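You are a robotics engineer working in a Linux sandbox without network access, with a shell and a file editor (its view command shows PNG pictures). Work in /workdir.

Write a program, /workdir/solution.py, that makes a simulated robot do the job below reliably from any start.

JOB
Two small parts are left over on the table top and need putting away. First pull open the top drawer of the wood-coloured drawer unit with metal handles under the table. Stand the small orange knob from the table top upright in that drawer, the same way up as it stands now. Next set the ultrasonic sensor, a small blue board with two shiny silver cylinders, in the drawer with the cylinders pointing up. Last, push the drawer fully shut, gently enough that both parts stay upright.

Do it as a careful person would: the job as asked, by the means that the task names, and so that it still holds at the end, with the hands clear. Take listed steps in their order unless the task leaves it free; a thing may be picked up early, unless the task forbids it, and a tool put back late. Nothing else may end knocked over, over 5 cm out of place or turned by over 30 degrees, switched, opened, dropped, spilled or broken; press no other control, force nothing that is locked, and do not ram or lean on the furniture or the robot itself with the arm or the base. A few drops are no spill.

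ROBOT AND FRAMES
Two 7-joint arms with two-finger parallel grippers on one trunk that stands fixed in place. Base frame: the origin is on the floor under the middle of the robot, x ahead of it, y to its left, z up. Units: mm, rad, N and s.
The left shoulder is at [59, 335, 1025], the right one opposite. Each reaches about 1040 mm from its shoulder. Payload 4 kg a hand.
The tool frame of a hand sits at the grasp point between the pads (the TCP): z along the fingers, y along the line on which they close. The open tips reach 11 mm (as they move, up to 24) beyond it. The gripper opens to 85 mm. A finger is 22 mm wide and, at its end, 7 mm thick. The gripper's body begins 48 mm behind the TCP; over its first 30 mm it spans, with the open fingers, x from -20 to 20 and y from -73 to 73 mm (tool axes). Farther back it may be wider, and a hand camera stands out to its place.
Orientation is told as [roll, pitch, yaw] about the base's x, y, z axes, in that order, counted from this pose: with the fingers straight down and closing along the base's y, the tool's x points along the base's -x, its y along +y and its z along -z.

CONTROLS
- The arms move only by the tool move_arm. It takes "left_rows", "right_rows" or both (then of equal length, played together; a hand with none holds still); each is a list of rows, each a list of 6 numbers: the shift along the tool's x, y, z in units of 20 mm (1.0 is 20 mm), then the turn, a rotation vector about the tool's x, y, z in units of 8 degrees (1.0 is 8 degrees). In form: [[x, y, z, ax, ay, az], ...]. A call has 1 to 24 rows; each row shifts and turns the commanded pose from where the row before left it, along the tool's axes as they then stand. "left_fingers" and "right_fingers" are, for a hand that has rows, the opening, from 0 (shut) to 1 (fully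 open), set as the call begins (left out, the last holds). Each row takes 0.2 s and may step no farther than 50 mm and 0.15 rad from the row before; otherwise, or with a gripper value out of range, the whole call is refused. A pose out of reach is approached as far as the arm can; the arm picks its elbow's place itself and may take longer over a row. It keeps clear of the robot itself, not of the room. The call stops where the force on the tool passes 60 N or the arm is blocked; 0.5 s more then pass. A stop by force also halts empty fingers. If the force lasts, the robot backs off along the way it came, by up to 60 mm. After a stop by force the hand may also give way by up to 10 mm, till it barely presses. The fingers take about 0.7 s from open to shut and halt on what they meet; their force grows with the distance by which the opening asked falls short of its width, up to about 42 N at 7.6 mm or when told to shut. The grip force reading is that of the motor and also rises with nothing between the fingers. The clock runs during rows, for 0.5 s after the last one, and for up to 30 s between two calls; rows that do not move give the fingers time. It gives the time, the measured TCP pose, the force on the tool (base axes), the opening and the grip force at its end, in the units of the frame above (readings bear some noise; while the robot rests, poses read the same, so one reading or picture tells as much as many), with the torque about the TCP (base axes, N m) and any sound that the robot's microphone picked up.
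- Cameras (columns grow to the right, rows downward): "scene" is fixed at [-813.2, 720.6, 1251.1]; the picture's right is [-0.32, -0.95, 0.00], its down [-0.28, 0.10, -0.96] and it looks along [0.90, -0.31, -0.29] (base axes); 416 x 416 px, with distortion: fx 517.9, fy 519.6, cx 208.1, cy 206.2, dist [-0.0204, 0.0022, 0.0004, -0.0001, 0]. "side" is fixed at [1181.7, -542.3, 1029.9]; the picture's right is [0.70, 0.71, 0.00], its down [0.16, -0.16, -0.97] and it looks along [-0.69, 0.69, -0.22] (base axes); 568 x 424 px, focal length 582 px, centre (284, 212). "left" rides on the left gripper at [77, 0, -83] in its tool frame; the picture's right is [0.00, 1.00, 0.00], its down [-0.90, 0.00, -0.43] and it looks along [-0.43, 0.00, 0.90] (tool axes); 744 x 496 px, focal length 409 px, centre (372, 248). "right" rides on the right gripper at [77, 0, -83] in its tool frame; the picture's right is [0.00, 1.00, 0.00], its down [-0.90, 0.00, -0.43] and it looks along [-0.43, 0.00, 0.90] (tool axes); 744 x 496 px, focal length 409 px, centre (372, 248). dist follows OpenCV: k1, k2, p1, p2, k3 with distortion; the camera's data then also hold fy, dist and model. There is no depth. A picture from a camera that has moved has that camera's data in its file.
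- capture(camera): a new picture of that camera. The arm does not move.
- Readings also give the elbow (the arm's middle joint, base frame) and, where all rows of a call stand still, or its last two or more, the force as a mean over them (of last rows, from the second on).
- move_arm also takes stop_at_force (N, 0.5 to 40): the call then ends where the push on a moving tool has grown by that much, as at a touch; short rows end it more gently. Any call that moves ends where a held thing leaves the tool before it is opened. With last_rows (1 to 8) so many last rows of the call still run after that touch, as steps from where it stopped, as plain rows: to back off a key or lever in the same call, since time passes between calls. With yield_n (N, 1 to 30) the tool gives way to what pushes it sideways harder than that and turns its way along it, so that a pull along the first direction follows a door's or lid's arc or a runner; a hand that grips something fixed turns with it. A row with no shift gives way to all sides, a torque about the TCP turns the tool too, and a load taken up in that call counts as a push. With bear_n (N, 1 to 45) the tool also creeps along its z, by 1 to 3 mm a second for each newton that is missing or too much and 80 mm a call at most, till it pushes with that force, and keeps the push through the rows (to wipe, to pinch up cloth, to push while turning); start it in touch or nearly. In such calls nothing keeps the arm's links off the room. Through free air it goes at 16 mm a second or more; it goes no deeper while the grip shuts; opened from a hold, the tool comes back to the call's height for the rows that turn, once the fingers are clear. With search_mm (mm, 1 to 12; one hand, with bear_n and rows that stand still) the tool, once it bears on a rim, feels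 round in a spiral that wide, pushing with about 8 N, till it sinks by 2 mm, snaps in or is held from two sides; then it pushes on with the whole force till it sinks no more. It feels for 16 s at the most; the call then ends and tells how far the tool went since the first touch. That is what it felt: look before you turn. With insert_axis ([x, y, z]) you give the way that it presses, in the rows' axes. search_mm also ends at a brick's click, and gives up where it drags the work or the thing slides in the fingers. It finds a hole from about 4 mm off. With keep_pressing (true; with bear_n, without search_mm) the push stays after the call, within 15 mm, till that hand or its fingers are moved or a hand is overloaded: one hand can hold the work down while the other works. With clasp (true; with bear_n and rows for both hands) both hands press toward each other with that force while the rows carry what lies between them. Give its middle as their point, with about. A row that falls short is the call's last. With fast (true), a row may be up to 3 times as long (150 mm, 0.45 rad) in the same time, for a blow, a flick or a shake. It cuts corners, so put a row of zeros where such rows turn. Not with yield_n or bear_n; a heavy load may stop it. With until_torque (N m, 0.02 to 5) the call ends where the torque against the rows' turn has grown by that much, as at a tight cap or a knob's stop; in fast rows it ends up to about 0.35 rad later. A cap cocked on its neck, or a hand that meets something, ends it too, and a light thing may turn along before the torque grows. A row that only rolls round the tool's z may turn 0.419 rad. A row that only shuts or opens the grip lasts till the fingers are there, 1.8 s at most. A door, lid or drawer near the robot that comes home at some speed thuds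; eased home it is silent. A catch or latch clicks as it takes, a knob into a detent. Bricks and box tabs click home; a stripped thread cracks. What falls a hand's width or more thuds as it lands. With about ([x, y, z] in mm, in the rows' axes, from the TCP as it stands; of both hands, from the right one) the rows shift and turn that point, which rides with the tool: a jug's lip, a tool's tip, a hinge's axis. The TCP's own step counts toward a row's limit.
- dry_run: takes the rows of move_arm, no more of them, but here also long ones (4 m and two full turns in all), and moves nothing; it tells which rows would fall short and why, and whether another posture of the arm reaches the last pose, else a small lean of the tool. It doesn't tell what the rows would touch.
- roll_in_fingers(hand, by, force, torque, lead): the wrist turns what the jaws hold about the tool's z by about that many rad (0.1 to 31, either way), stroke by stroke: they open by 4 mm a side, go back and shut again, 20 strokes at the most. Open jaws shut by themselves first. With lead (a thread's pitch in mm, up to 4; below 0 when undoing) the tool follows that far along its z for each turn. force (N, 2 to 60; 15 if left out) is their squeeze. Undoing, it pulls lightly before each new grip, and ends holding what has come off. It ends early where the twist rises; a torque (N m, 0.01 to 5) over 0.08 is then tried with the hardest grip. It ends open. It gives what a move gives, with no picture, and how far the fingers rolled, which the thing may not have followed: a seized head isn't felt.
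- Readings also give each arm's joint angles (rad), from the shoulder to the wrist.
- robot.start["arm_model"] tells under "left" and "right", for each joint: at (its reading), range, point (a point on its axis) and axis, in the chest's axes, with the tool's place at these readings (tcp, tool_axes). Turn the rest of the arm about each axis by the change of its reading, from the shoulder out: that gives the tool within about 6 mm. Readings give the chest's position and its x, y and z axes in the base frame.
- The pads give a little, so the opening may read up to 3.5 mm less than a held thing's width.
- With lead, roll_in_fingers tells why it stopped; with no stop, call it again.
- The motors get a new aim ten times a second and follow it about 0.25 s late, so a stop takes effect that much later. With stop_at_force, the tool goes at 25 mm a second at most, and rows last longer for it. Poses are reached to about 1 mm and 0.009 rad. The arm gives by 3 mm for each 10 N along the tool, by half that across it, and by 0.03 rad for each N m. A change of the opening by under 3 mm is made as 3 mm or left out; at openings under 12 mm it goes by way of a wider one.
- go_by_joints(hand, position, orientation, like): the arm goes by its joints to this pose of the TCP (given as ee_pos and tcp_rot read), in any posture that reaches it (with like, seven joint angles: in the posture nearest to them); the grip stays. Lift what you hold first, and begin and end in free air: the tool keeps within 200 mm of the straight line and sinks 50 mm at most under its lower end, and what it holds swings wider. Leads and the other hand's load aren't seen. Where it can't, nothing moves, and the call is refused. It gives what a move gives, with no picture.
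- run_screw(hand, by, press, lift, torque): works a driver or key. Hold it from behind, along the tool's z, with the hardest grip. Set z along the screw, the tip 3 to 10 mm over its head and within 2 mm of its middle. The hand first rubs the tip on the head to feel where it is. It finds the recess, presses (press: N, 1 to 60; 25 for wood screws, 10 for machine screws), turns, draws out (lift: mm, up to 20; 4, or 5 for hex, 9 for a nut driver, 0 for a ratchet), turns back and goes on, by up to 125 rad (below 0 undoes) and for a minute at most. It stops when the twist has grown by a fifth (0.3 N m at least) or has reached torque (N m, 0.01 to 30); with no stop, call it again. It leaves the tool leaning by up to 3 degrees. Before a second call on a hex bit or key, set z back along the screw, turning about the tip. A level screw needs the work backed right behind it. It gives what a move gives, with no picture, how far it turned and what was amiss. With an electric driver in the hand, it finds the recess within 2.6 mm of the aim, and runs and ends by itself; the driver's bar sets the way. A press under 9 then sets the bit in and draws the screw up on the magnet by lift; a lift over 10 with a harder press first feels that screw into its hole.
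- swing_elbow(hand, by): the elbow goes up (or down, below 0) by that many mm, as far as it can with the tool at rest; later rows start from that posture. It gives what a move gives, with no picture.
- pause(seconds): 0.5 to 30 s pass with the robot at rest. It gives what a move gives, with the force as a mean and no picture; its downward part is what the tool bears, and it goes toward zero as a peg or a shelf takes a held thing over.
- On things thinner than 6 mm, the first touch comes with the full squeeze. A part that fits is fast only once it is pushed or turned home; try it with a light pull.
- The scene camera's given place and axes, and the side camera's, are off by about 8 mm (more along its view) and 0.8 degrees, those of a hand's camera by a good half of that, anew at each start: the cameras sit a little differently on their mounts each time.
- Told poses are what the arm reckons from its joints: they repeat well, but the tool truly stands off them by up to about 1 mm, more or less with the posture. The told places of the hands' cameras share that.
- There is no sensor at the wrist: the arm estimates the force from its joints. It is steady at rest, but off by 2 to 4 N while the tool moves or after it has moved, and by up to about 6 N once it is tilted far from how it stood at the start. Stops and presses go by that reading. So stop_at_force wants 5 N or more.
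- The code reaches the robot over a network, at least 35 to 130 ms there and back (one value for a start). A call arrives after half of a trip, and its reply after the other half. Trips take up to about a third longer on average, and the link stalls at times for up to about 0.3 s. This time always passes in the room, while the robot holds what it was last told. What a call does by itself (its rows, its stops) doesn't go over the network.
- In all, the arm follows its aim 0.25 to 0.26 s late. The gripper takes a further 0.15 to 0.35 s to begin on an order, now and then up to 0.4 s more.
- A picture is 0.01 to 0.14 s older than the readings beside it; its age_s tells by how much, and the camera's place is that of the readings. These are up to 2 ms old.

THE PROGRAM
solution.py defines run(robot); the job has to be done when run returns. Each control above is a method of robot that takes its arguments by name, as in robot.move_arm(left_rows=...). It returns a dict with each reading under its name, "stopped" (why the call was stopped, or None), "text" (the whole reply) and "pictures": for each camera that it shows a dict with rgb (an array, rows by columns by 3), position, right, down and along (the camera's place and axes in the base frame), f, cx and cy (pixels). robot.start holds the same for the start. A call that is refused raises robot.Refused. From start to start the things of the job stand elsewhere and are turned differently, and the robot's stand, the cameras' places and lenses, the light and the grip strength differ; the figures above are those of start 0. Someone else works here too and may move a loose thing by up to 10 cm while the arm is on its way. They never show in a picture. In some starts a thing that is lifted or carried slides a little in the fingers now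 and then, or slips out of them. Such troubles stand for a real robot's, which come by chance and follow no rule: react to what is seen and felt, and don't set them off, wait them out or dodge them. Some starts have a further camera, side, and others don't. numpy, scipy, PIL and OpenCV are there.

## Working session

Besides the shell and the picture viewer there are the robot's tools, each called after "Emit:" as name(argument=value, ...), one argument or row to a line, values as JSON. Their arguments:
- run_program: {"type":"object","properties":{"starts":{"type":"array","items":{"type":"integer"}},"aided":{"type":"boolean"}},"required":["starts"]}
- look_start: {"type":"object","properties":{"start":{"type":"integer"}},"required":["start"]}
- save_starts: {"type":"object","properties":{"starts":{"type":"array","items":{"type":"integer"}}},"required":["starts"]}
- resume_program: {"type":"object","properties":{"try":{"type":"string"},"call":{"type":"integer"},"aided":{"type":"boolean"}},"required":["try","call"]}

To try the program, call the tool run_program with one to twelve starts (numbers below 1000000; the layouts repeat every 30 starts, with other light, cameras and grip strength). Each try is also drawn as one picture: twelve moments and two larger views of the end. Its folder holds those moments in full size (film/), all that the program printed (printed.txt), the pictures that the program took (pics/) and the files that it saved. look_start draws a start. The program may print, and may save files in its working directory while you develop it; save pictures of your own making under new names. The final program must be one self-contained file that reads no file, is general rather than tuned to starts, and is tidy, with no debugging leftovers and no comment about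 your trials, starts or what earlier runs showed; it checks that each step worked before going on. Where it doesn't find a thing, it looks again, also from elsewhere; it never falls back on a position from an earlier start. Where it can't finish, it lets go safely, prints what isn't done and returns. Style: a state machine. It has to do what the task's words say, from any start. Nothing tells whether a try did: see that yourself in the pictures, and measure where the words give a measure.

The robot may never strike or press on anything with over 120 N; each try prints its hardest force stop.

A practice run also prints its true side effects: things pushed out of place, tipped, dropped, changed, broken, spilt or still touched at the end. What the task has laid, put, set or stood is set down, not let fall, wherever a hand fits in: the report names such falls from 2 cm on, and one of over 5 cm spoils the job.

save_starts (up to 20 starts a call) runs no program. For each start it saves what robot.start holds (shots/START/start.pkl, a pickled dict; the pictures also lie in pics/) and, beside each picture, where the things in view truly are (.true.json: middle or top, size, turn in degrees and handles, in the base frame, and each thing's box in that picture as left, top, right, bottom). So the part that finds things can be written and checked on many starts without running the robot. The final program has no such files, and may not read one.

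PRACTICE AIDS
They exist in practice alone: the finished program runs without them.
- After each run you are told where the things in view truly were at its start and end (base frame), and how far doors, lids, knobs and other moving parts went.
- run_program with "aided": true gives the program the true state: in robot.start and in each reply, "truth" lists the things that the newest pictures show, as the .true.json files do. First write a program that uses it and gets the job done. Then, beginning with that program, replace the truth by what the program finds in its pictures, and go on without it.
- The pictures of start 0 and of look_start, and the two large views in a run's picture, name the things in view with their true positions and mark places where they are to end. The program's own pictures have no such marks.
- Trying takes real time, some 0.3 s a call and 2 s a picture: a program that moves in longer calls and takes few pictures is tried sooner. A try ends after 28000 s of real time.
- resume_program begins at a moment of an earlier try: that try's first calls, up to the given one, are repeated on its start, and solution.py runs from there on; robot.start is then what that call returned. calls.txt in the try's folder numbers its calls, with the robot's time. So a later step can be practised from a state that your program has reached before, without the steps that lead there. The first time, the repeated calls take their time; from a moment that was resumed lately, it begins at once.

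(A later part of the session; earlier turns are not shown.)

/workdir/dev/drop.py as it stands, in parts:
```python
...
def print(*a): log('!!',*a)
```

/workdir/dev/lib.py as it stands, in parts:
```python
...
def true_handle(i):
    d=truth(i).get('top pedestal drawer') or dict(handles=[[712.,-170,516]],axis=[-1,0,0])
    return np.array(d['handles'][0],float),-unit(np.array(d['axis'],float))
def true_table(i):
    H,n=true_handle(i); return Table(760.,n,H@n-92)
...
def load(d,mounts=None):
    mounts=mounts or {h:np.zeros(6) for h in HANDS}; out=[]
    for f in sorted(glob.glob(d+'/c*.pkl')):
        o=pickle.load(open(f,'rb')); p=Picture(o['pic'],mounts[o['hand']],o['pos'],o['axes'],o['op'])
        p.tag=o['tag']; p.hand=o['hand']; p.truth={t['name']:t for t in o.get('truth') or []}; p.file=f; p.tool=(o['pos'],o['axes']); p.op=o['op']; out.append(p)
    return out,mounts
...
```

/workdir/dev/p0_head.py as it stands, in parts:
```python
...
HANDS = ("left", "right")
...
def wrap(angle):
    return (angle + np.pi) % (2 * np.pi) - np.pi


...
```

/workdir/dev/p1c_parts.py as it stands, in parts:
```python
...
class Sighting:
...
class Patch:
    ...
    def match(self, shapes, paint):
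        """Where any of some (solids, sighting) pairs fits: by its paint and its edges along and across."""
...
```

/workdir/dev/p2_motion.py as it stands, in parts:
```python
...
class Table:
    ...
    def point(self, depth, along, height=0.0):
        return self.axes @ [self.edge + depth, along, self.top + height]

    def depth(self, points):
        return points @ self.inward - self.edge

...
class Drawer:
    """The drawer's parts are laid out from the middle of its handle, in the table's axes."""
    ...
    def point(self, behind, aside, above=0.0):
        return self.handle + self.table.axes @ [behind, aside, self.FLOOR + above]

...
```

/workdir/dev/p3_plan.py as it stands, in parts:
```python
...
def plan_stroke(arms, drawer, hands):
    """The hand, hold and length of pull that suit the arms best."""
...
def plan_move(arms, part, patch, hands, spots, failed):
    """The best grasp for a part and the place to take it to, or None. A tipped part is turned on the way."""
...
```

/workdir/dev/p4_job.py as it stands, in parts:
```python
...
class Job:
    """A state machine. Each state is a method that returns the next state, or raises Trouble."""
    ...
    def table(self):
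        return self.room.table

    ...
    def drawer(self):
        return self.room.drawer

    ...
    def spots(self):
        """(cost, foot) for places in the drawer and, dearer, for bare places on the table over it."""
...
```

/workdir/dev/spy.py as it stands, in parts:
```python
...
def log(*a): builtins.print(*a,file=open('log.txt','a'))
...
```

View /workdir/view/a.jpg

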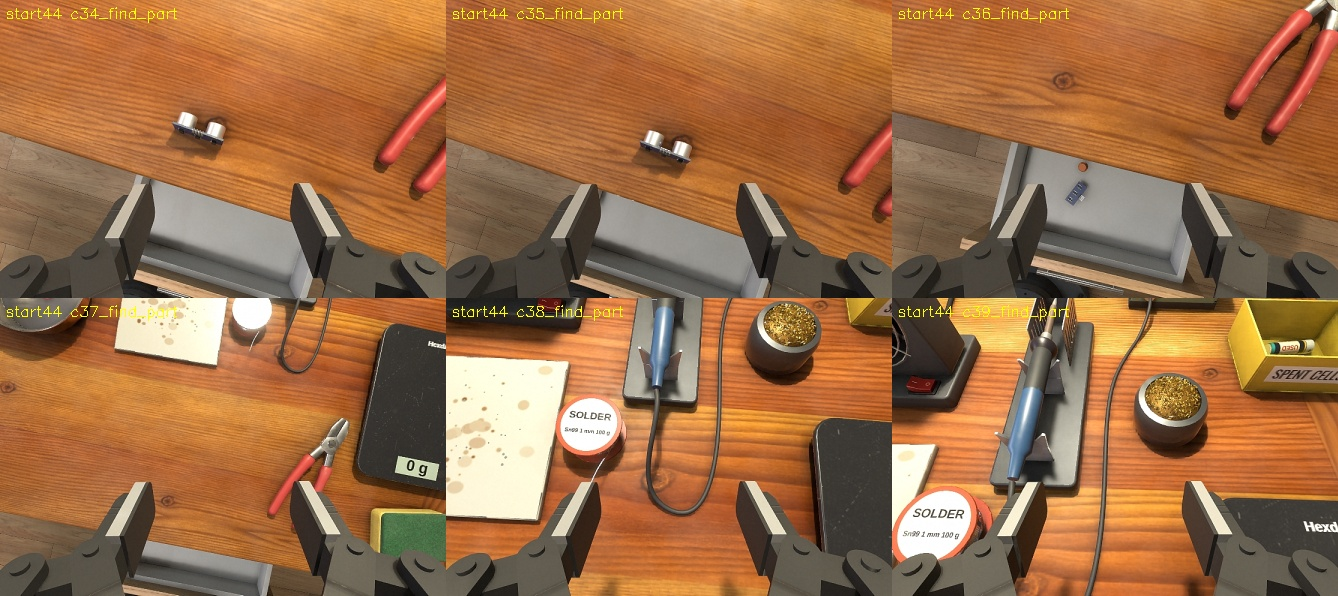

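```bash
cd /workdir/dev; cat mock.py | head -70; echo ----; cat m2.py; echo; grep -hE "DROP|TRUE|GIVEUP" ../runs/015_start4[27]/log.txt | cut -c1-120; grep -h "STATE open" ../runs/01[45]*/log.txt
```

```text
import sys,pickle,json,glob,io,contextlib,os,numpy as np,runpy,traceback
from scipy.spatial.transform import Rotation as Ro
M=runpy.run_path('/workdir/solution.py')
def truth(i):
    th={}
    for f in glob.glob(f'/workdir/shots/{i}/pics/*.true.json'):
        for t in json.load(open(f))['things']: th.setdefault(t['name'],t)
    return list(th.values())
class Mock:
    class Refused(Exception): pass
    def __init__(s,i):
        s.start=pickle.load(open(f'/workdir/shots/{i}/start.pkl','rb')); s.start['truth']=truth(i)
        s.st=dict(s.start); s.k={h:M['Kinematics'](s.start,h) for h in('left','right')}; s.ngo=0
    def capture(s,camera): return dict(s.st)
    def set(s,h,p,R,like):
        Q,c=s.k[h].postures(np.array(p),R); d=np.abs(Q-like).sum(1)+np.where(np.isfinite(c),0,100); q=Q[d.argmin()]
        if d.min()>50: print('MOCK unreachable',np.round(p))
        s.st[h+'_ee_pos']=np.round(p,1).tolist(); s.st[h+'_tcp_rot']=Ro.from_matrix(R@M['FINGERS_DOWN']).as_euler('xyz').tolist(); s.st[h+'_joint angles']=q.tolist()
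    def go_by_joints(s,hand,position,orientation,like):
        s.ngo+=1; s.set(hand,position,Ro.from_euler('xyz',orientation).as_matrix()@M['FINGERS_DOWN'],like); return dict(s.st)
    def move_arm(s,**k):
        h='left' if 'left_rows' in k else 'right'
        p=np.array(s.st[h+'_ee_pos']);R=Ro.from_euler('xyz',s.st[h+'_tcp_rot']).as_matrix()@M['FINGERS_DOWN']
        for r in k[h+'_rows']:
            p=p+R@np.array(r[:3])*20;R=R@Ro.from_rotvec(np.radians(8)*np.array(r[3:])).as_matrix()
            if 'stop_at_force' in k and np.linalg.norm(r[:3])<.11: p=p-R@np.array(r[:3])*14
            s.set(h,p,R,s.st[h+'_joint angles'])
        if h+'_fingers' in k: s.st[h+'_opening']=max(12,k[h+'_fingers']*85)
        return dict(s.st)
if __name__=='__main__':
  os.makedirs('/tmp/mock',exist_ok=True); os.chdir('/tmp/mock')
  for i in (map(int,sys.argv[1:]) if sys.argv[1:] else range(30)):
    m=Mock(i); f=io.StringIO(); err=''
    try:
        with contextlib.redirect_stdout(f): M['run'](m)
    except Exception as e: err=traceback.format_exc().splitlines(); err=[l for l in err if 'in run' in l][-1][-20:]+err[-1]
    print(i,'go',m.ngo,' | '.join(l for l in f.getvalue().splitlines() if l.startswith(('plan','place','pull','MOCK','NOPLAN'))).replace('np.float64','')[:400],err)
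----
import pickle,glob,numpy as np,cv2
from explib import *
np.set_printoptions(precision=2,suppress=True)
S=[(0,47,12,11),(0,-47,12,11),(0,0,-90,45),(0,0,-130,45),(77,0,-90,28),(-48,0,-90,25),(55,22,-150,28),(55,-22,-150,28),(0,0,-190,48),(0,0,-250,50),(0,0,-309,60)]
d=pickle.load(open(sorted(glob.glob('runs/005_start2/c*_s.pkl'))[0],'rb'));p=d['pictures']['side']
d.update(left_tcp_rot=[-.002,0,0],left_ee_pos=[457.7,45.3,959.],right_ee_pos=[761.4,-219.4,516.4],right_tcp_rot=[-0.96,-0.002,1.569])
im=cv2.resize(p['rgb'][:,:,::-1],None,fx=3,fy=3,interpolation=cv2.INTER_CUBIC)
for h in('left','right'):
    R=Ro.from_euler('xyz',d[h+'_tcp_rot']).as_matrix()@R0
    for s in S:
        v=R@s[:3]+d[h+'_ee_pos']-p['position'];z=v@p['along']
        cv2.circle(im,(int(3*(p['cx']+p['f']*(v@p['right'])/z)),int(3*(p['cy']+p['f']*(v@p['down'])/z))),int(3*p['f']*s[3]/z),(0,255,0),1)
cv2.imwrite('view/a.jpg',im[:1150,600:1500])
import meas
meas.cam.__defaults__=('runs/005_start2/pics/',)
k=744/553
a=lambda x,y,x0,y0:((x-x0)*k,(y-y0)*k)
print('floor corner',meas.atx('037_right',*a(1237,1263,1106,1106),490,2),meas.atx('037_right',*a(1527,1261,1106,1106),490,2),meas.atx('039_right',*a(90,1738,0,1474),490,2),meas.atx('039_right',*a(462,1736,0,1474),490,2))
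print('rim',meas.tri(('037_right',*a(1194,1275,1106,1106)),('039_right',*a(19,1765,0,1474))),meas.tri(('037_right',*a(1568,1274,1106,1106)),('039_right',*a(533,1762,0,1474))))
print('panel',meas.atx('037_right',*a(1139,1277,1106,1106),573,2),meas.atx('037_right',*a(1138,1299,1106,1106),573,2))

TRUE knob [353. -64. 251.] tilt 0 yaw 41.0 seen upright 0.58 0 [ 0. -1.]
DROP knob [173. -86. 211.]
TRUE knob [244.  95. -18.] tilt 180 yaw -118.0 seen upside down 0.66 0 [-0. -2.]
TRUE knob [172.   5. -18.] tilt 180 yaw -64.0 seen upside down 0.64 0 [-0. -1.]
TRUE knob [177.  24. -18.] tilt 180 yaw 6.0 seen upside down 0.64 0 [-0. -2.]
TRUE knob [ 85. -20. -16.] tilt 90 yaw -92.0 seen on its side 0.53 0 [-0. -1.]
TRUE knob [177. -68. -16.] tilt 90 yaw -17.0 seen on its side 0.56 -110 [-0.  0.]
TRUE knob [195.  51. -18.] tilt 0 yaw -153.0 seen upright 0.64 0 [-0. -1.]
DROP sensor [141. -18. 310.]
TRUE sensor [161. -69. -12.] tilt 101 yaw 4.0 seen on its side 0.32 0 [-1. -1.]
TRUE sensor [142. -48. -18.] tilt 0 yaw -85.0 seen upright 0.8 95 [-1.  3.]
DROP sensor [162. -67. 153.]
TRUE sensor [164. -52. -18.] tilt 0 yaw -127.0 seen upright 0.81 53 [3. 3.]
DROP sensor [164.  28. 226.]
TRUE sensor [152. -11. -18.] tilt 180 yaw 139.0 seen upside down 0.35 140 [ 4. -3.]
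TRUE sensor [178. -45. -18.] tilt 180 yaw 120.0 seen upside down 0.37 120 [ 1. -5.]
TRUE sensor [198. -54. -12.] tilt 101 yaw -65.0 seen on its side 0.33 -60 [-1. -1.]
TRUE sensor [193. -50. -12.] tilt 101 yaw -135.0 seen on its side 0.36 -140 [ 3. -3.]
TRUE sensor [193. -46. -18.] tilt 0 yaw 116.0 seen upright 0.82 -64 [ 2. -4.]
DROP knob [144. -43. 284.]
TRUE knob [154. -49. -15.] tilt 0 yaw -148.0 seen upright 0.66 0 [0. 0.]
DROP knob [160. -14. 200.]
TRUE knob [136.  -4. -13.] tilt 90 yaw -106.0 seen on its side 0.53 170 [-0.  0.]
TRUE knob [191.  52. -13.] tilt 90 yaw -20.0 seen on its side 0.51 -110 [-1.  1.]
TRUE knob [212.  51. -15.] tilt 0 yaw -177.0 seen upright 0.68 0 [-0.  1.]
DROP sensor [181.  20. 240.]
TRUE sensor [133.  40. -15.] tilt 180 yaw 156.0 seen upside down 0.37 160 [ 3. -2.]
TRUE sensor [165. -72. -15.] tilt 180 yaw 108.0 seen upside down 0.33 110 [-0. -3.]
TRUE sensor [212. -52.  -9.] tilt 101 yaw -50.0 seen on its side 0.38 -50 [1. 0.]
TRUE sensor [207. -49.  -9.] tilt 101 yaw -140.0 seen on its side 0.4 -140 [ 1. -1.]
TRUE sensor [193. -45. -15.] tilt 0 yaw 111.0 seen upright 0.82 -68 [ 1. -4.]
STATE open_drawer ('left', 2, 0, 340, array([694.3, 386.7, 513.7]))
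STATE open_drawer ('right', -2, -0.3, 340, array([ 714.2, -219.5,  514.7]))
STATE open_drawer ('right', -2, 0, 340, array([ 762.4, -169.6,  515.9]))
STATE open_drawer ('right', 2, 0, 280, array([664.5, -70.4, 514.7]))
STATE open_drawer ('right', -2, 0, 340, array([803.3,  66.7, 513. ]))
STATE open_drawer ('right', -2, -0.3, 340, array([ 713.7, -221.1,  515.4]))
STATE open_drawer ('right', 2, 0, 340, array([ 816.4, -170.5,  513.7]))
STATE open_drawer ('left', 2, 0, 340, array([694.7, 456.3, 514.9]))
STATE open_drawer ('right', -2, 0, 340, array([ 813. , -120.2,  515.9]))
STATE open_drawer ('right', 2, 0, 340, array([ 812.6, -170.3,  515.9]))
STATE open_drawer ('right', 2, 0, 340, array([ 766.1, -171.2,  512.3]))
STATE open_drawer ('right', 2, 0, 340, array([ 814.6, -169.9,  512.8]))
STATE open_drawer ('right', 2, 0, 340, array([ 765.2, -120.2,  514.8]))
```

```bash
cd /workdir; grep -E "DROP|TRUE|NOMOVE|GIVEUP|!!|STATE (approach|set_part)" runs/015_start4[27]/log.txt -h | cut -c1-130
```

```text
STATE approach_part ('right', [823.0, -183.0, 760.0], 51, 25, 20.0, 'gap', 31)
!! take_part: stopped in row 5 (right hand): the held thing left the tool; the commanded pose is now the measured one
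TRUE knob [353. -64. 251.] tilt 0 yaw 41.0 seen upright 0.58 0 [ 0. -1.]
STATE approach_part ('right', [826.0, -185.0, 760.0], 51, 25, 20.0, 'gap', 31)
DROP knob [173. -86. 211.]
!! set_part_down: dropped
TRUE knob [244.  95. -18.] tilt 180 yaw -118.0 seen upside down 0.66 0 [-0. -2.]
STATE approach_part ('right', [717.0, -27.0, 490.0], 25, 40, 20.0, 'gap', 31)
!! carry_part: stopped (right hand): the held thing left the tool; the commanded pose is now the measured one
TRUE knob [172.   5. -18.] tilt 180 yaw -64.0 seen upside down 0.64 0 [-0. -1.]
STATE approach_part ('right', [645.0, -116.0, 490.0], 80, 35, 20.0, 'gap', 31)
!! carry_part: stopped (right hand): the held thing left the tool; the commanded pose is now the measured one
TRUE knob [177.  24. -18.] tilt 180 yaw 6.0 seen upside down 0.64 0 [-0. -2.]
STATE approach_part ('right', [650.0, -98.0, 490.0], 82, 35, 20.0, 'gap', 31)
!! carry_part: stopped (right hand): the held thing left the tool; the commanded pose is now the measured one
TRUE knob [ 85. -20. -16.] tilt 90 yaw -92.0 seen on its side 0.53 0 [-0. -1.]
STATE approach_part ('right', [558.0, -140.0, 490.0], 180, 20, 20.0, 'gap', 9)
!! carry_part: stopped (right hand): the held thing left the tool; the commanded pose is now the measured one
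TRUE knob [177. -68. -16.] tilt 90 yaw -17.0 seen on its side 0.56 -110 [-0.  0.]
STATE approach_part ('right', [649.0, -188.0, 490.0], 250, -15, 20.0, 'gap', 13)
STATE set_part_down ('right', [668.0, -70.0, 490.0], 63, 55, 20.0, 'gap', 20)
TRUE knob [195.  51. -18.] tilt 0 yaw -153.0 seen upright 0.64 0 [-0. -1.]
STATE approach_part ('left', [769.0, 149.0, 760.0], -13, 25, 18.0, 'gap', 31)
DROP sensor [141. -18. 310.]
!! set_part_down: dropped
TRUE sensor [161. -69. -12.] tilt 101 yaw 4.0 seen on its side 0.32 0 [-1. -1.]
STATE approach_part ('right', [632.0, -190.0, 490.0], -90, 30, 16.0, 'gap', 25)
!! carry_part: stopped (right hand): the held thing left the tool; the commanded pose is now the measured one
TRUE sensor [142. -48. -18.] tilt 0 yaw -85.0 seen upright 0.8 95 [-1.  3.]
STATE approach_part ('right', [613.0, -164.0, 490.0], 95, 25, 43.0, 'gap', 10)
DROP sensor [162. -67. 153.]
!! set_part_down: dropped
TRUE sensor [164. -52. -18.] tilt 0 yaw -127.0 seen upright 0.81 53 [3. 3.]
STATE approach_part ('right', [639.0, -169.0, 490.0], 53, 15, 43.0, 'gap', 31)
DROP sensor [164.  28. 226.]
!! set_part_down: dropped
TRUE sensor [152. -11. -18.] tilt 180 yaw 139.0 seen upside down 0.35 140 [ 4. -3.]
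STATE approach_part ('left', [629.0, -134.0, 490.0], 320, 20, 43.0, 'gap', 19)
STATE set_part_down ('left', [652.0, -170.0, 490.0], -60, 20, 43.0, 'gap', 30)
TRUE sensor [178. -45. -18.] tilt 180 yaw 120.0 seen upside down 0.37 120 [ 1. -5.]
STATE approach_part ('right', [651.0, -170.0, 490.0], 300, 35, 43.0, 'gap', 30)
STATE set_part_down ('right', [667.0, -170.0, 490.0], 115, -35, 43.0, 'gap', 31)
TRUE sensor [198. -54. -12.] tilt 101 yaw -65.0 seen on its side 0.33 -60 [-1. -1.]
STATE approach_part ('right', [669.0, -175.0, 490.0], 390, 25, 16.0, 'gap', 31)
STATE set_part_down ('right', [667.0, -170.0, 490.0], -45, 25, 16.0, 'gap', 31)
TRUE sensor [193. -50. -12.] tilt 101 yaw -135.0 seen on its side 0.36 -140 [ 3. -3.]
STATE approach_part ('right', [668.0, -173.0, 490.0], 400, 35, 43.0, 'gap', 25)
STATE set_part_down ('right', [667.0, -170.0, 490.0], 115, -35, 43.0, 'gap', 31)
TRUE sensor [193. -46. -18.] tilt 0 yaw 116.0 seen upright 0.82 -64 [ 2. -4.]
!! The job is done.
STATE approach_part ('left', [885.0, 183.0, 760.0], -10, 25, 20.0, 'gap', 31)
DROP knob [144. -43. 284.]
!! set_part_down: dropped
TRUE knob [154. -49. -15.] tilt 0 yaw -148.0 seen upright 0.66 0 [0. 0.]
STATE approach_part ('right', [628.0, -219.0, 487.0], -89, 25, 20.0, 'gap', 27)
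DROP knob [160. -14. 200.]
!! set_part_down: dropped
TRUE knob [136.  -4. -13.] tilt 90 yaw -106.0 seen on its side 0.53 170 [-0.  0.]
STATE approach_part ('right', [610.0, -174.0, 487.0], 260, 25, 16.0, 'gap', 19)
STATE set_part_down ('right', [669.0, -120.0, 487.0], -21, 25, 16.0, 'gap', 31)
TRUE knob [191.  52. -13.] tilt 90 yaw -20.0 seen on its side 0.51 -110 [-1.  1.]
STATE approach_part ('right', [664.0, -117.0, 487.0], 250, -30, 20.0, 'gap', 31)
STATE set_part_down ('right', [684.0, -120.0, 487.0], 39, 40, 20.0, 'gap', 31)
TRUE knob [212.  51. -15.] tilt 0 yaw -177.0 seen upright 0.68 0 [-0.  1.]
STATE approach_part ('right', [860.0, -220.0, 760.0], 6, 25, 18.0, 'gap', 31)
DROP sensor [181.  20. 240.]
!! set_part_down: dropped
TRUE sensor [133.  40. -15.] tilt 180 yaw 156.0 seen upside down 0.37 160 [ 3. -2.]
STATE approach_part ('right', [610.0, -132.0, 487.0], 340, 5, 43.0, 'gap', 21)
STATE set_part_down ('right', [639.0, -245.0, 487.0], -72, 5, 43.0, 'gap', 20)
TRUE sensor [165. -72. -15.] tilt 180 yaw 108.0 seen upside down 0.33 110 [-0. -3.]
STATE approach_part ('right', [639.0, -245.0, 487.0], 110, -25, 43.0, 'gap', 25)
STATE set_part_down ('right', [684.0, -220.0, 487.0], -50, 45, 43.0, 'gap', 31)
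TRUE sensor [212. -52.  -9.] tilt 101 yaw -50.0 seen on its side 0.38 -50 [1. 0.]
STATE approach_part ('right', [687.0, -222.0, 487.0], 400, 35, 16.0, 'gap', 27)
STATE set_part_down ('right', [684.0, -220.0, 487.0], -50, 35, 16.0, 'gap', 31)
TRUE sensor [207. -49.  -9.] tilt 101 yaw -140.0 seen on its side 0.4 -140 [ 1. -1.]
STATE approach_part ('right', [682.0, -220.0, 487.0], 400, 35, 43.0, 'gap', 28)
STATE set_part_down ('right', [669.0, -220.0, 487.0], 110, -35, 43.0, 'gap', 31)
TRUE sensor [193. -45. -15.] tilt 0 yaw 111.0 seen upright 0.82 -68 [ 1. -4.]
!! The job is done.
```

```bash
cd /workdir; awk '/DROP knob/{f=1} f' runs/015_start42/log.txt | grep -vE "cpu|pic" | sed -E "s/ q \[[^]]*\]//" | cut -c1-150 | sed -n 10,85p
```

```text
   63 go r 202.6 [657.3, -49.7, 619.5] F [-1.0, 0.3, 2.0] op 70.4 0.1 dq 0.01  
   spot knob [724. -19. 490.] ([716.8, -26.5, 489.9], 0.66, 0, 'upside down')
TRUE knob [244.  95. -18.] tilt 180 yaw -118.0 seen upside down 0.66 0 [-0. -2.]
STATE plan_part 
STATE approach_part ('right', [717.0, -27.0, 490.0], 25, 40, 20.0, 'gap', 31)
   65 go r 233.6 [644.7, -60.2, 602.6] F [-1.8, 2.6, 0.4] op 70.4 0.1 dq 0.01  
   66 mo r 235.6 [644.7, -60.3, 602.6] F [-1.3, 1.5, 0.7] op 42.4 0.1 dq   
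   67 mo r 237.4 [700.8, -33.7, 542.8] F [-1.2, -1.0, 1.8] op 42.4 0.1 dq   
STATE take_part 
   68 mo r 241.3 [705.2, -31.6, 514.7] F [-2.3, 2.6, 3.2] op 42.4 0.1 dq  stopped in row 16 (right hand): the force on the tool changed by as much as 
   69 mo r 242.1 [708.7, -30.2, 519.2] F [-1.1, 2.5, 0.5] op 42.4 0.1 dq   
   70 mo r 243.9 [708.6, -30.4, 519.0] F [-1.1, 2.5, 0.5] op 19.6 30.8 dq   
   71 mo r 245.4 [708.3, -30.1, 559.3] F [-1.3, 1.8, 0.3] op 19.6 31.2 dq   
STATE carry_part 
   72 go r 250.8 [658.9, -11.0, 572.2] F [0.0, 2.7, 0.3] op 19.6 30.9 dq 0.01  
   73 go r 252.9 [640.6, -81.2, 552.2] F [-1.1, 0.2, 0.1] op 0.0 24.9 dq 0.17 stopped (right hand): the held thing left the tool; the commanded pose i
!! carry_part: stopped (right hand): the held thing left the tool; the commanded pose is now the measured one
STATE recover 
   74 mo r 254.3 [641.8, -80.4, 553.2] F [-0.4, 0.8, 1.2] op 0.0 25.3 dq   
STATE find_part 
   75 go r 258.6 [598.8, -39.7, 573.9] F [-0.8, 1.8, 0.5] op 0.0 25.0 dq 0.04  
   76 go r 261.3 [601.0, -130.9, 602.5] F [-0.6, 1.5, 0.4] op 0.0 25.3 dq 0.01  
   77 mo r 263.7 [601.1, -130.7, 602.5] F [-0.6, 1.5, 0.3] op 70.4 0.0 dq   
   spot knob [ 632. -120.  490.] ([646.8, -115.5, 489.9], 0.61, 0, 'upside down')
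   79 go r 266.9 [615.9, -126.9, 602.0] F [-1.4, 1.2, 1.2] op 70.4 0.1 dq 0.01  
   spot knob [ 647. -116.  490.] ([644.8, -115.5, 489.9], 0.64, 0, 'upside down')
TRUE knob [172.   5. -18.] tilt 180 yaw -64.0 seen upside down 0.64 0 [-0. -1.]
STATE plan_part 
STATE approach_part ('right', [645.0, -116.0, 490.0], 80, 35, 20.0, 'gap', 31)
   81 go r 300.5 [610.5, -138.2, 607.8] F [0.8, 1.4, 0.1] op 70.4 0.0 dq 0.02  
   82 go r 304.3 [632.7, -186.3, 609.2] F [1.0, 2.4, -0.3] op 70.4 0.0 dq 0.06  
   83 mo r 306.3 [632.7, -186.2, 609.3] F [1.0, 2.3, -0.3] op 42.4 0.0 dq   
   84 mo r 308.1 [641.9, -130.8, 543.8] F [0.3, 2.1, 1.1] op 42.4 0.0 dq   
STATE take_part 
   85 mo r 312.0 [643.2, -127.5, 515.2] F [-0.4, 1.4, 2.2] op 42.0 0.0 dq  stopped in row 16 (right hand): the force on the tool changed by as much as
   86 mo r 312.8 [642.8, -124.3, 519.7] F [0.9, 0.8, -1.3] op 42.4 0.1 dq   
   87 mo r 314.8 [642.5, -124.1, 519.6] F [0.5, 3.1, 0.3] op 19.6 30.4 dq   
   88 mo r 316.2 [644.4, -124.3, 559.2] F [0.5, 2.0, 1.2] op 19.6 30.9 dq   
STATE carry_part 
   89 go r 320.8 [630.7, -29.7, 585.1] F [1.5, 0.2, 0.3] op 0.0 24.8 dq 0.02 stopped (right hand): the held thing left the tool; the commanded pose is
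!! carry_part: stopped (right hand): the held thing left the tool; the commanded pose is now the measured one
STATE recover 
   90 mo r 322.2 [630.7, -29.7, 585.2] F [1.4, -0.1, -0.3] op 0.0 25.2 dq   
STATE find_part 
   91 go r 326.9 [600.7, -130.4, 602.1] F [-0.1, 1.4, 0.2] op 0.0 24.8 dq 0.01  
   92 mo r 329.1 [600.8, -130.3, 602.1] F [-0.1, 1.4, 0.2] op 70.4 0.1 dq   
   spot knob [ 632. -120.  490.] ([651.8, -95.5, 489.9], 0.6, 0, 'upside down')
   94 go r 331.8 [621.4, -107.6, 602.7] F [-0.8, 0.9, 1.5] op 70.4 0.1 dq 0.01  
   spot knob [652. -96. 490.] ([649.8, -97.5, 489.9], 0.64, 0, 'upside down')
TRUE knob [177.  24. -18.] tilt 180 yaw 6.0 seen upside down 0.64 0 [-0. -2.]
STATE plan_part 
STATE approach_part ('right', [650.0, -98.0, 490.0], 82, 35, 20.0, 'gap', 31)
   96 go r 365.4 [614.1, -151.6, 599.5] F [-0.4, 0.8, 0.2] op 70.4 0.1 dq 0.04  
   97 go r 369.2 [639.0, -168.1, 609.0] F [1.0, 3.0, -0.3] op 70.4 0.1 dq 0.03  
   98 mo r 371.0 [638.9, -168.1, 608.9] F [1.0, 3.1, -0.3] op 42.4 0.0 dq   
   99 mo r 372.8 [647.2, -113.2, 543.9] F [-0.7, 1.7, 1.6] op 42.4 0.0 dq   
STATE take_part 
   100 mo r 376.9 [648.5, -110.1, 515.1] F [0.6, 1.4, 1.2] op 42.4 0.6 dq  stopped in row 17 (right hand): the force on the tool changed by as much as
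   101 mo r 377.7 [647.7, -105.6, 519.1] F [0.8, 1.7, 1.0] op 42.4 0.0 dq   
   102 mo r 379.5 [647.8, -105.7, 519.2] F [0.8, 1.7, 1.0] op 20.0 30.8 dq   
   103 mo r 380.9 [648.6, -105.6, 559.1] F [0.5, 1.9, 0.0] op 20.0 30.5 dq   
STATE carry_part 
   104 go r 384.9 [598.9, -91.8, 571.3] F [0.3, 0.4, -0.6] op 20.0 31.1 dq 0.0  
   105 go r 386.4 [598.0, -108.0, 557.9] F [0.5, 0.5, 0.6] op 0.0 25.0 dq 0.53 stopped (right hand): the held thing left the tool; the commanded pose 
!! carry_part: stopped (right hand): the held thing left the tool; the commanded pose is now the measured one
STATE recover 
   106 mo r 387.9 [598.8, -109.0, 558.4] F [0.2, -0.8, 0.4] op 0.0 25.2 dq   
STATE find_part 
   107 go r 392.7 [600.9, -130.7, 602.3] F [-1.0, 1.6, 0.4] op 0.0 24.7 dq 0.02  
   108 mo r 394.9 [600.8, -130.7, 602.2] F [-1.0, 1.7, 0.5] op 70.0 0.1 dq   
   spot knob [ 632. -120.  490.] ([551.8, -141.5, 489.9], 0.4, 0, 'upside down')
   110 go r 399.5 [579.8, -174.9, 631.0] F [-0.3, 1.4, 1.1] op 70.0 0.0 dq 0.02  
   111 go r 400.7 [521.3, -153.3, 634.9] F [0.0, 2.5, -0.1] op 70.0 0.1 dq 0.02  
   spot knob [ 552. -142.  490.] ([557.8, -139.5, 489.9], 0.53, 0, 'on its side')
TRUE knob [ 85. -20. -16.] tilt 90 yaw -92.0 seen on its side 0.53 0 [-0. -1.]
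STATE plan_part 
```

```bash
cd /workdir; cat > dev/holdst.py <<'E'
import glob,re,sys
for d in sorted(glob.glob('/workdir/runs/0*_start*')):
    if int(d.split('/')[-1][:3])<int(sys.argv[1]): continue
    try: L=open(d+'/log.txt').read().split('\n')
    except: continue
    out=[];t0=None;st='';t=0;z=0
    for l in L:
        m=re.match(r'\s+\d+ (go|mo) . ([\d.]+) \[.*?, .*?, (.*?)\].* op ([\d.]+) ([\d.]+)',l)
        if l.startswith('STATE'): st=l.split()[1]
        if not m: continue
        t=float(m[2]);z=float(m[3]);op=float(m[4]);g=float(m[5])
        if t0 is None and st=='take_part' and g>15 and op>8: t0=t;z0=z
        elif t0 is not None and op<5: out.append(f'SLIP({t-t0:.0f}s,dz{z-z0:.0f})');t0=None
        elif t0 is not None and g<5: out.append(f'{t-t0:.0f}');t0=None
    if out: print(d[14:],' '.join(out))
E
python3 dev/holdst.py 9
```

```text
010_start6 18 SLIP(12s,dz-146)
010_start7 SLIP(4s,dz39) 14 25
011_start10 14 10 15
011_start12 11
011_start15 12
012_start19 18 19 18 15 15 2 2 2
012_start22 SLIP(8s,dz42) 17 SLIP(10s,dz42) 17 17 15 17 17
013_start10 29 18 17 17
013_start13 23 15 21 17 18
013_start16 17 18 20 SLIP(15s,dz37)
013_start21 18 18 18 18 17
014_start30 SLIP(11s,dz47) 15 1 31
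014_start31 29 17
014_start33 16 16
014_start35 30 14
014_start37 SLIP(3s,dz40) SLIP(3s,dz40) 14 SLIP(16s,dz-142) 11
014_start38 16 SLIP(12s,dz40) 19 10
014_start58 18 23
014_start59 28 17
015_start42 SLIP(2s,dz41) 14 SLIP(9s,dz33) SLIP(6s,dz66) SLIP(7s,dz39) SLIP(11s,dz21) 17 15 SLIP(7s,dz42) 12 9 10 21 18 16
015_start43 15 13 5 6 9
015_start44 14 10 16 SLIP(10s,dz45) SLIP(2s,dz37) 18 16 SLIP(6s,dz41) 6 6
015_start47 13 19 14 16 18 12 20 18 15
015_start49 14 15 17 21
```

```bash
cd /workdir/dev; cat > cov.py <<'E'
import sys
from lib import *
exec(open('p3_plan.py').read()); exec(open('p4_job.py').read())
class R:
    class Refused(Exception): pass
class P:
    def clutter(s,p): return 0.0
def job(i):
    r=R(); r.start=pickle.load(open(f'/workdir/shots/{i}/start.pkl','rb')); j=Job(r)
    j.room.table=true_table(i); j.room.drawer=Drawer(j.table,true_handle(i)[0]); j.hands=[h for h in HANDS if j.table.depth(j.arms.model[h].shoulder)>-800]
    j.stroke=plan_stroke(j.arms,j.drawer,j.hands); j.drawer.pulled=j.stroke.length; j.overview=[P()]; j.patch=P(); return j
def sample(j,rng):
    k=rng.integers(2); part=j.parts[k]
    if k: j.parts[0].stowed=True; j.parts[0].seen=Sighting(j.drawer.point(195,50*rng.choice([-1,1])),1.)
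    else: j.parts[0].stowed=False
    j.parts[1].seen=None
    lie=rng.choice(['on its side','upside down'],p=[.75,.25] if k==0 else [.5,.5]); az=rng.uniform(0,2*np.pi)
    sd=70 if (k==0 and lie=='on its side') else 45
    b,a=rng.normal(170,sd),rng.normal(0,sd*1.5)
    hx,hy=((7.5,10) if lie=='on its side' else (10,10)) if k==0 else ((8,22.5) if lie=='on its side' else (10,22.5))
    d=az-j.table.azimuth; ex=abs(hx*np.cos(d))+abs(hy*np.sin(d)); ey=abs(hx*np.sin(d))+abs(hy*np.cos(d))
    if k==0: ex=min(ex,11.5);ey=min(ey,11.5)
    b=max(b,70+ex); a=np.clip(a,-163+ey,163-ey)
    part.seen=Sighting(j.drawer.point(b,a)+np.append(rng.normal(0,1.5,2),0),.5,az,lie); return part,(round(b),round(a),round(np.degrees(wrap(d))))
if __name__=='__main__':
    n=0;ok=0;T=[]
    for i in range(int(sys.argv[1]),30,int(sys.argv[2])):
        j=job(i); rng=np.random.default_rng(i)
        for _ in range(int(sys.argv[3])):
            part,w=sample(j,rng)
            if part is j.parts[1] and np.linalg.norm(part.seen.foot-j.parts[0].seen.foot)<40: continue
            t=time.process_time(); m=plan_move(j.arms,part,j.patch,j.hands,j.spots(),[]); T.append(time.process_time()-t); n+=1; ok+=bool(m)
            if not m: print(i,j.stroke.length,part.name,part.seen.lie,w,round(T[-1],1),flush=True)
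    print(ok,n,'cpu mean',np.mean(T).round(1),'max',np.max(T).round(1))
E
(timeout 560 python3 cov.py 0 2 4 > /tmp/c0.txt &  timeout 560 python3 cov.py 1 2 4 > /tmp/c1.txt; wait); cat /tmp/c0.txt /tmp/c1.txt
```

```text
2 340 sensor on its side (94, 121, -67) 0.2
4 340 sensor upside down (200, -111, -9) 0.2
4 340 knob on its side (274, -152, 48) 0.1
6 340 knob on its side (260, 153, 75) 0.1
8 340 sensor upside down (154, -145, 115) 0.3
10 340 sensor upside down (94, -12, 52) 0.3
14 340 knob on its side (82, -37, -107) 0.2
14 340 sensor upside down (185, -144, 82) 0.2
18 340 sensor upside down (120, 136, 101) 0.2
1 340 knob on its side (240, -152, 175) 0.1
5 280 knob on its side (189, -129, 0) 0.2
7 340 sensor upside down (149, -128, -47) 2.0
9 340 sensor on its side (86, 95, 157) 0.2
11 340 knob on its side (80, 152, -19) 0.2
13 340 knob on its side (79, 152, -174) 0.1
```

```bash
cd /workdir/dev; cat > prof.py <<'E'
from cov import *
import cProfile,pstats
j=job(14); j.parts[0].seen=Sighting(j.drawer.point(150,20),.5,1.0,'on its side')
pr=cProfile.Profile(); pr.enable()
m=plan_move(j.arms,j.parts[0],j.patch,j.hands,j.spots(),[])
pr.disable(); print(m); pstats.Stats(pr).sort_stats('cumtime').print_stats(18)
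E
OMP_NUM_THREADS=1 python3 prof.py | cut -c1-150; env | grep -i thread
```

```text
(Grasp(hand='right', foot=array([ 572., -150.,  490.]), azimuth=1.0, lean=np.float64(0.08726646259971647), width=20.0, opening=42.0), Grasp(hand='righ
         98071422 function calls (98071386 primitive calls) in 128.291 seconds

   Ordered by: cumulative time
   List reduced from 153 to 18 due to restriction <18>

   ncalls  tottime  percall  cumtime  percall filename:lineno(function)
        1    0.001    0.001  128.283  128.283 <string>:148(plan_move)
     37/1    0.130    0.004  128.280  128.280 <string>:101(cheapest)
      213    0.001    0.000  128.280    0.602 <string>:176(further_cost)
       37    0.008    0.000  127.915    3.457 <string>:169(place_for)
       36    0.139    0.004  127.905    3.553 <string>:128(plan_place)
    61560    0.373    0.000  127.106    0.002 <string>:139(further_cost)
    77277    0.473    0.000  126.804    0.002 <string>:88(cost)
    77277    2.465    0.000   82.940    0.001 <string>:78(gap)
   174153    1.730    0.000   78.452    0.000 parts:169(clearance)
   348306   21.167    0.000   46.779    0.000 parts:69(box_distance)
   348410    0.621    0.000   25.389    0.000 parts:91(axes)
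   348411    0.586    0.000   21.525    0.000 parts:87(left)
    19599    0.681    0.000   21.420    0.001 parts:337(sequence)
    58797    0.153    0.000   19.885    0.000 parts:339(<genexpr>)
    39198    4.990    0.000   19.732    0.001 parts:230(postures)
   174153    3.381    0.000   17.201    0.000 parts:148(boxes)
```

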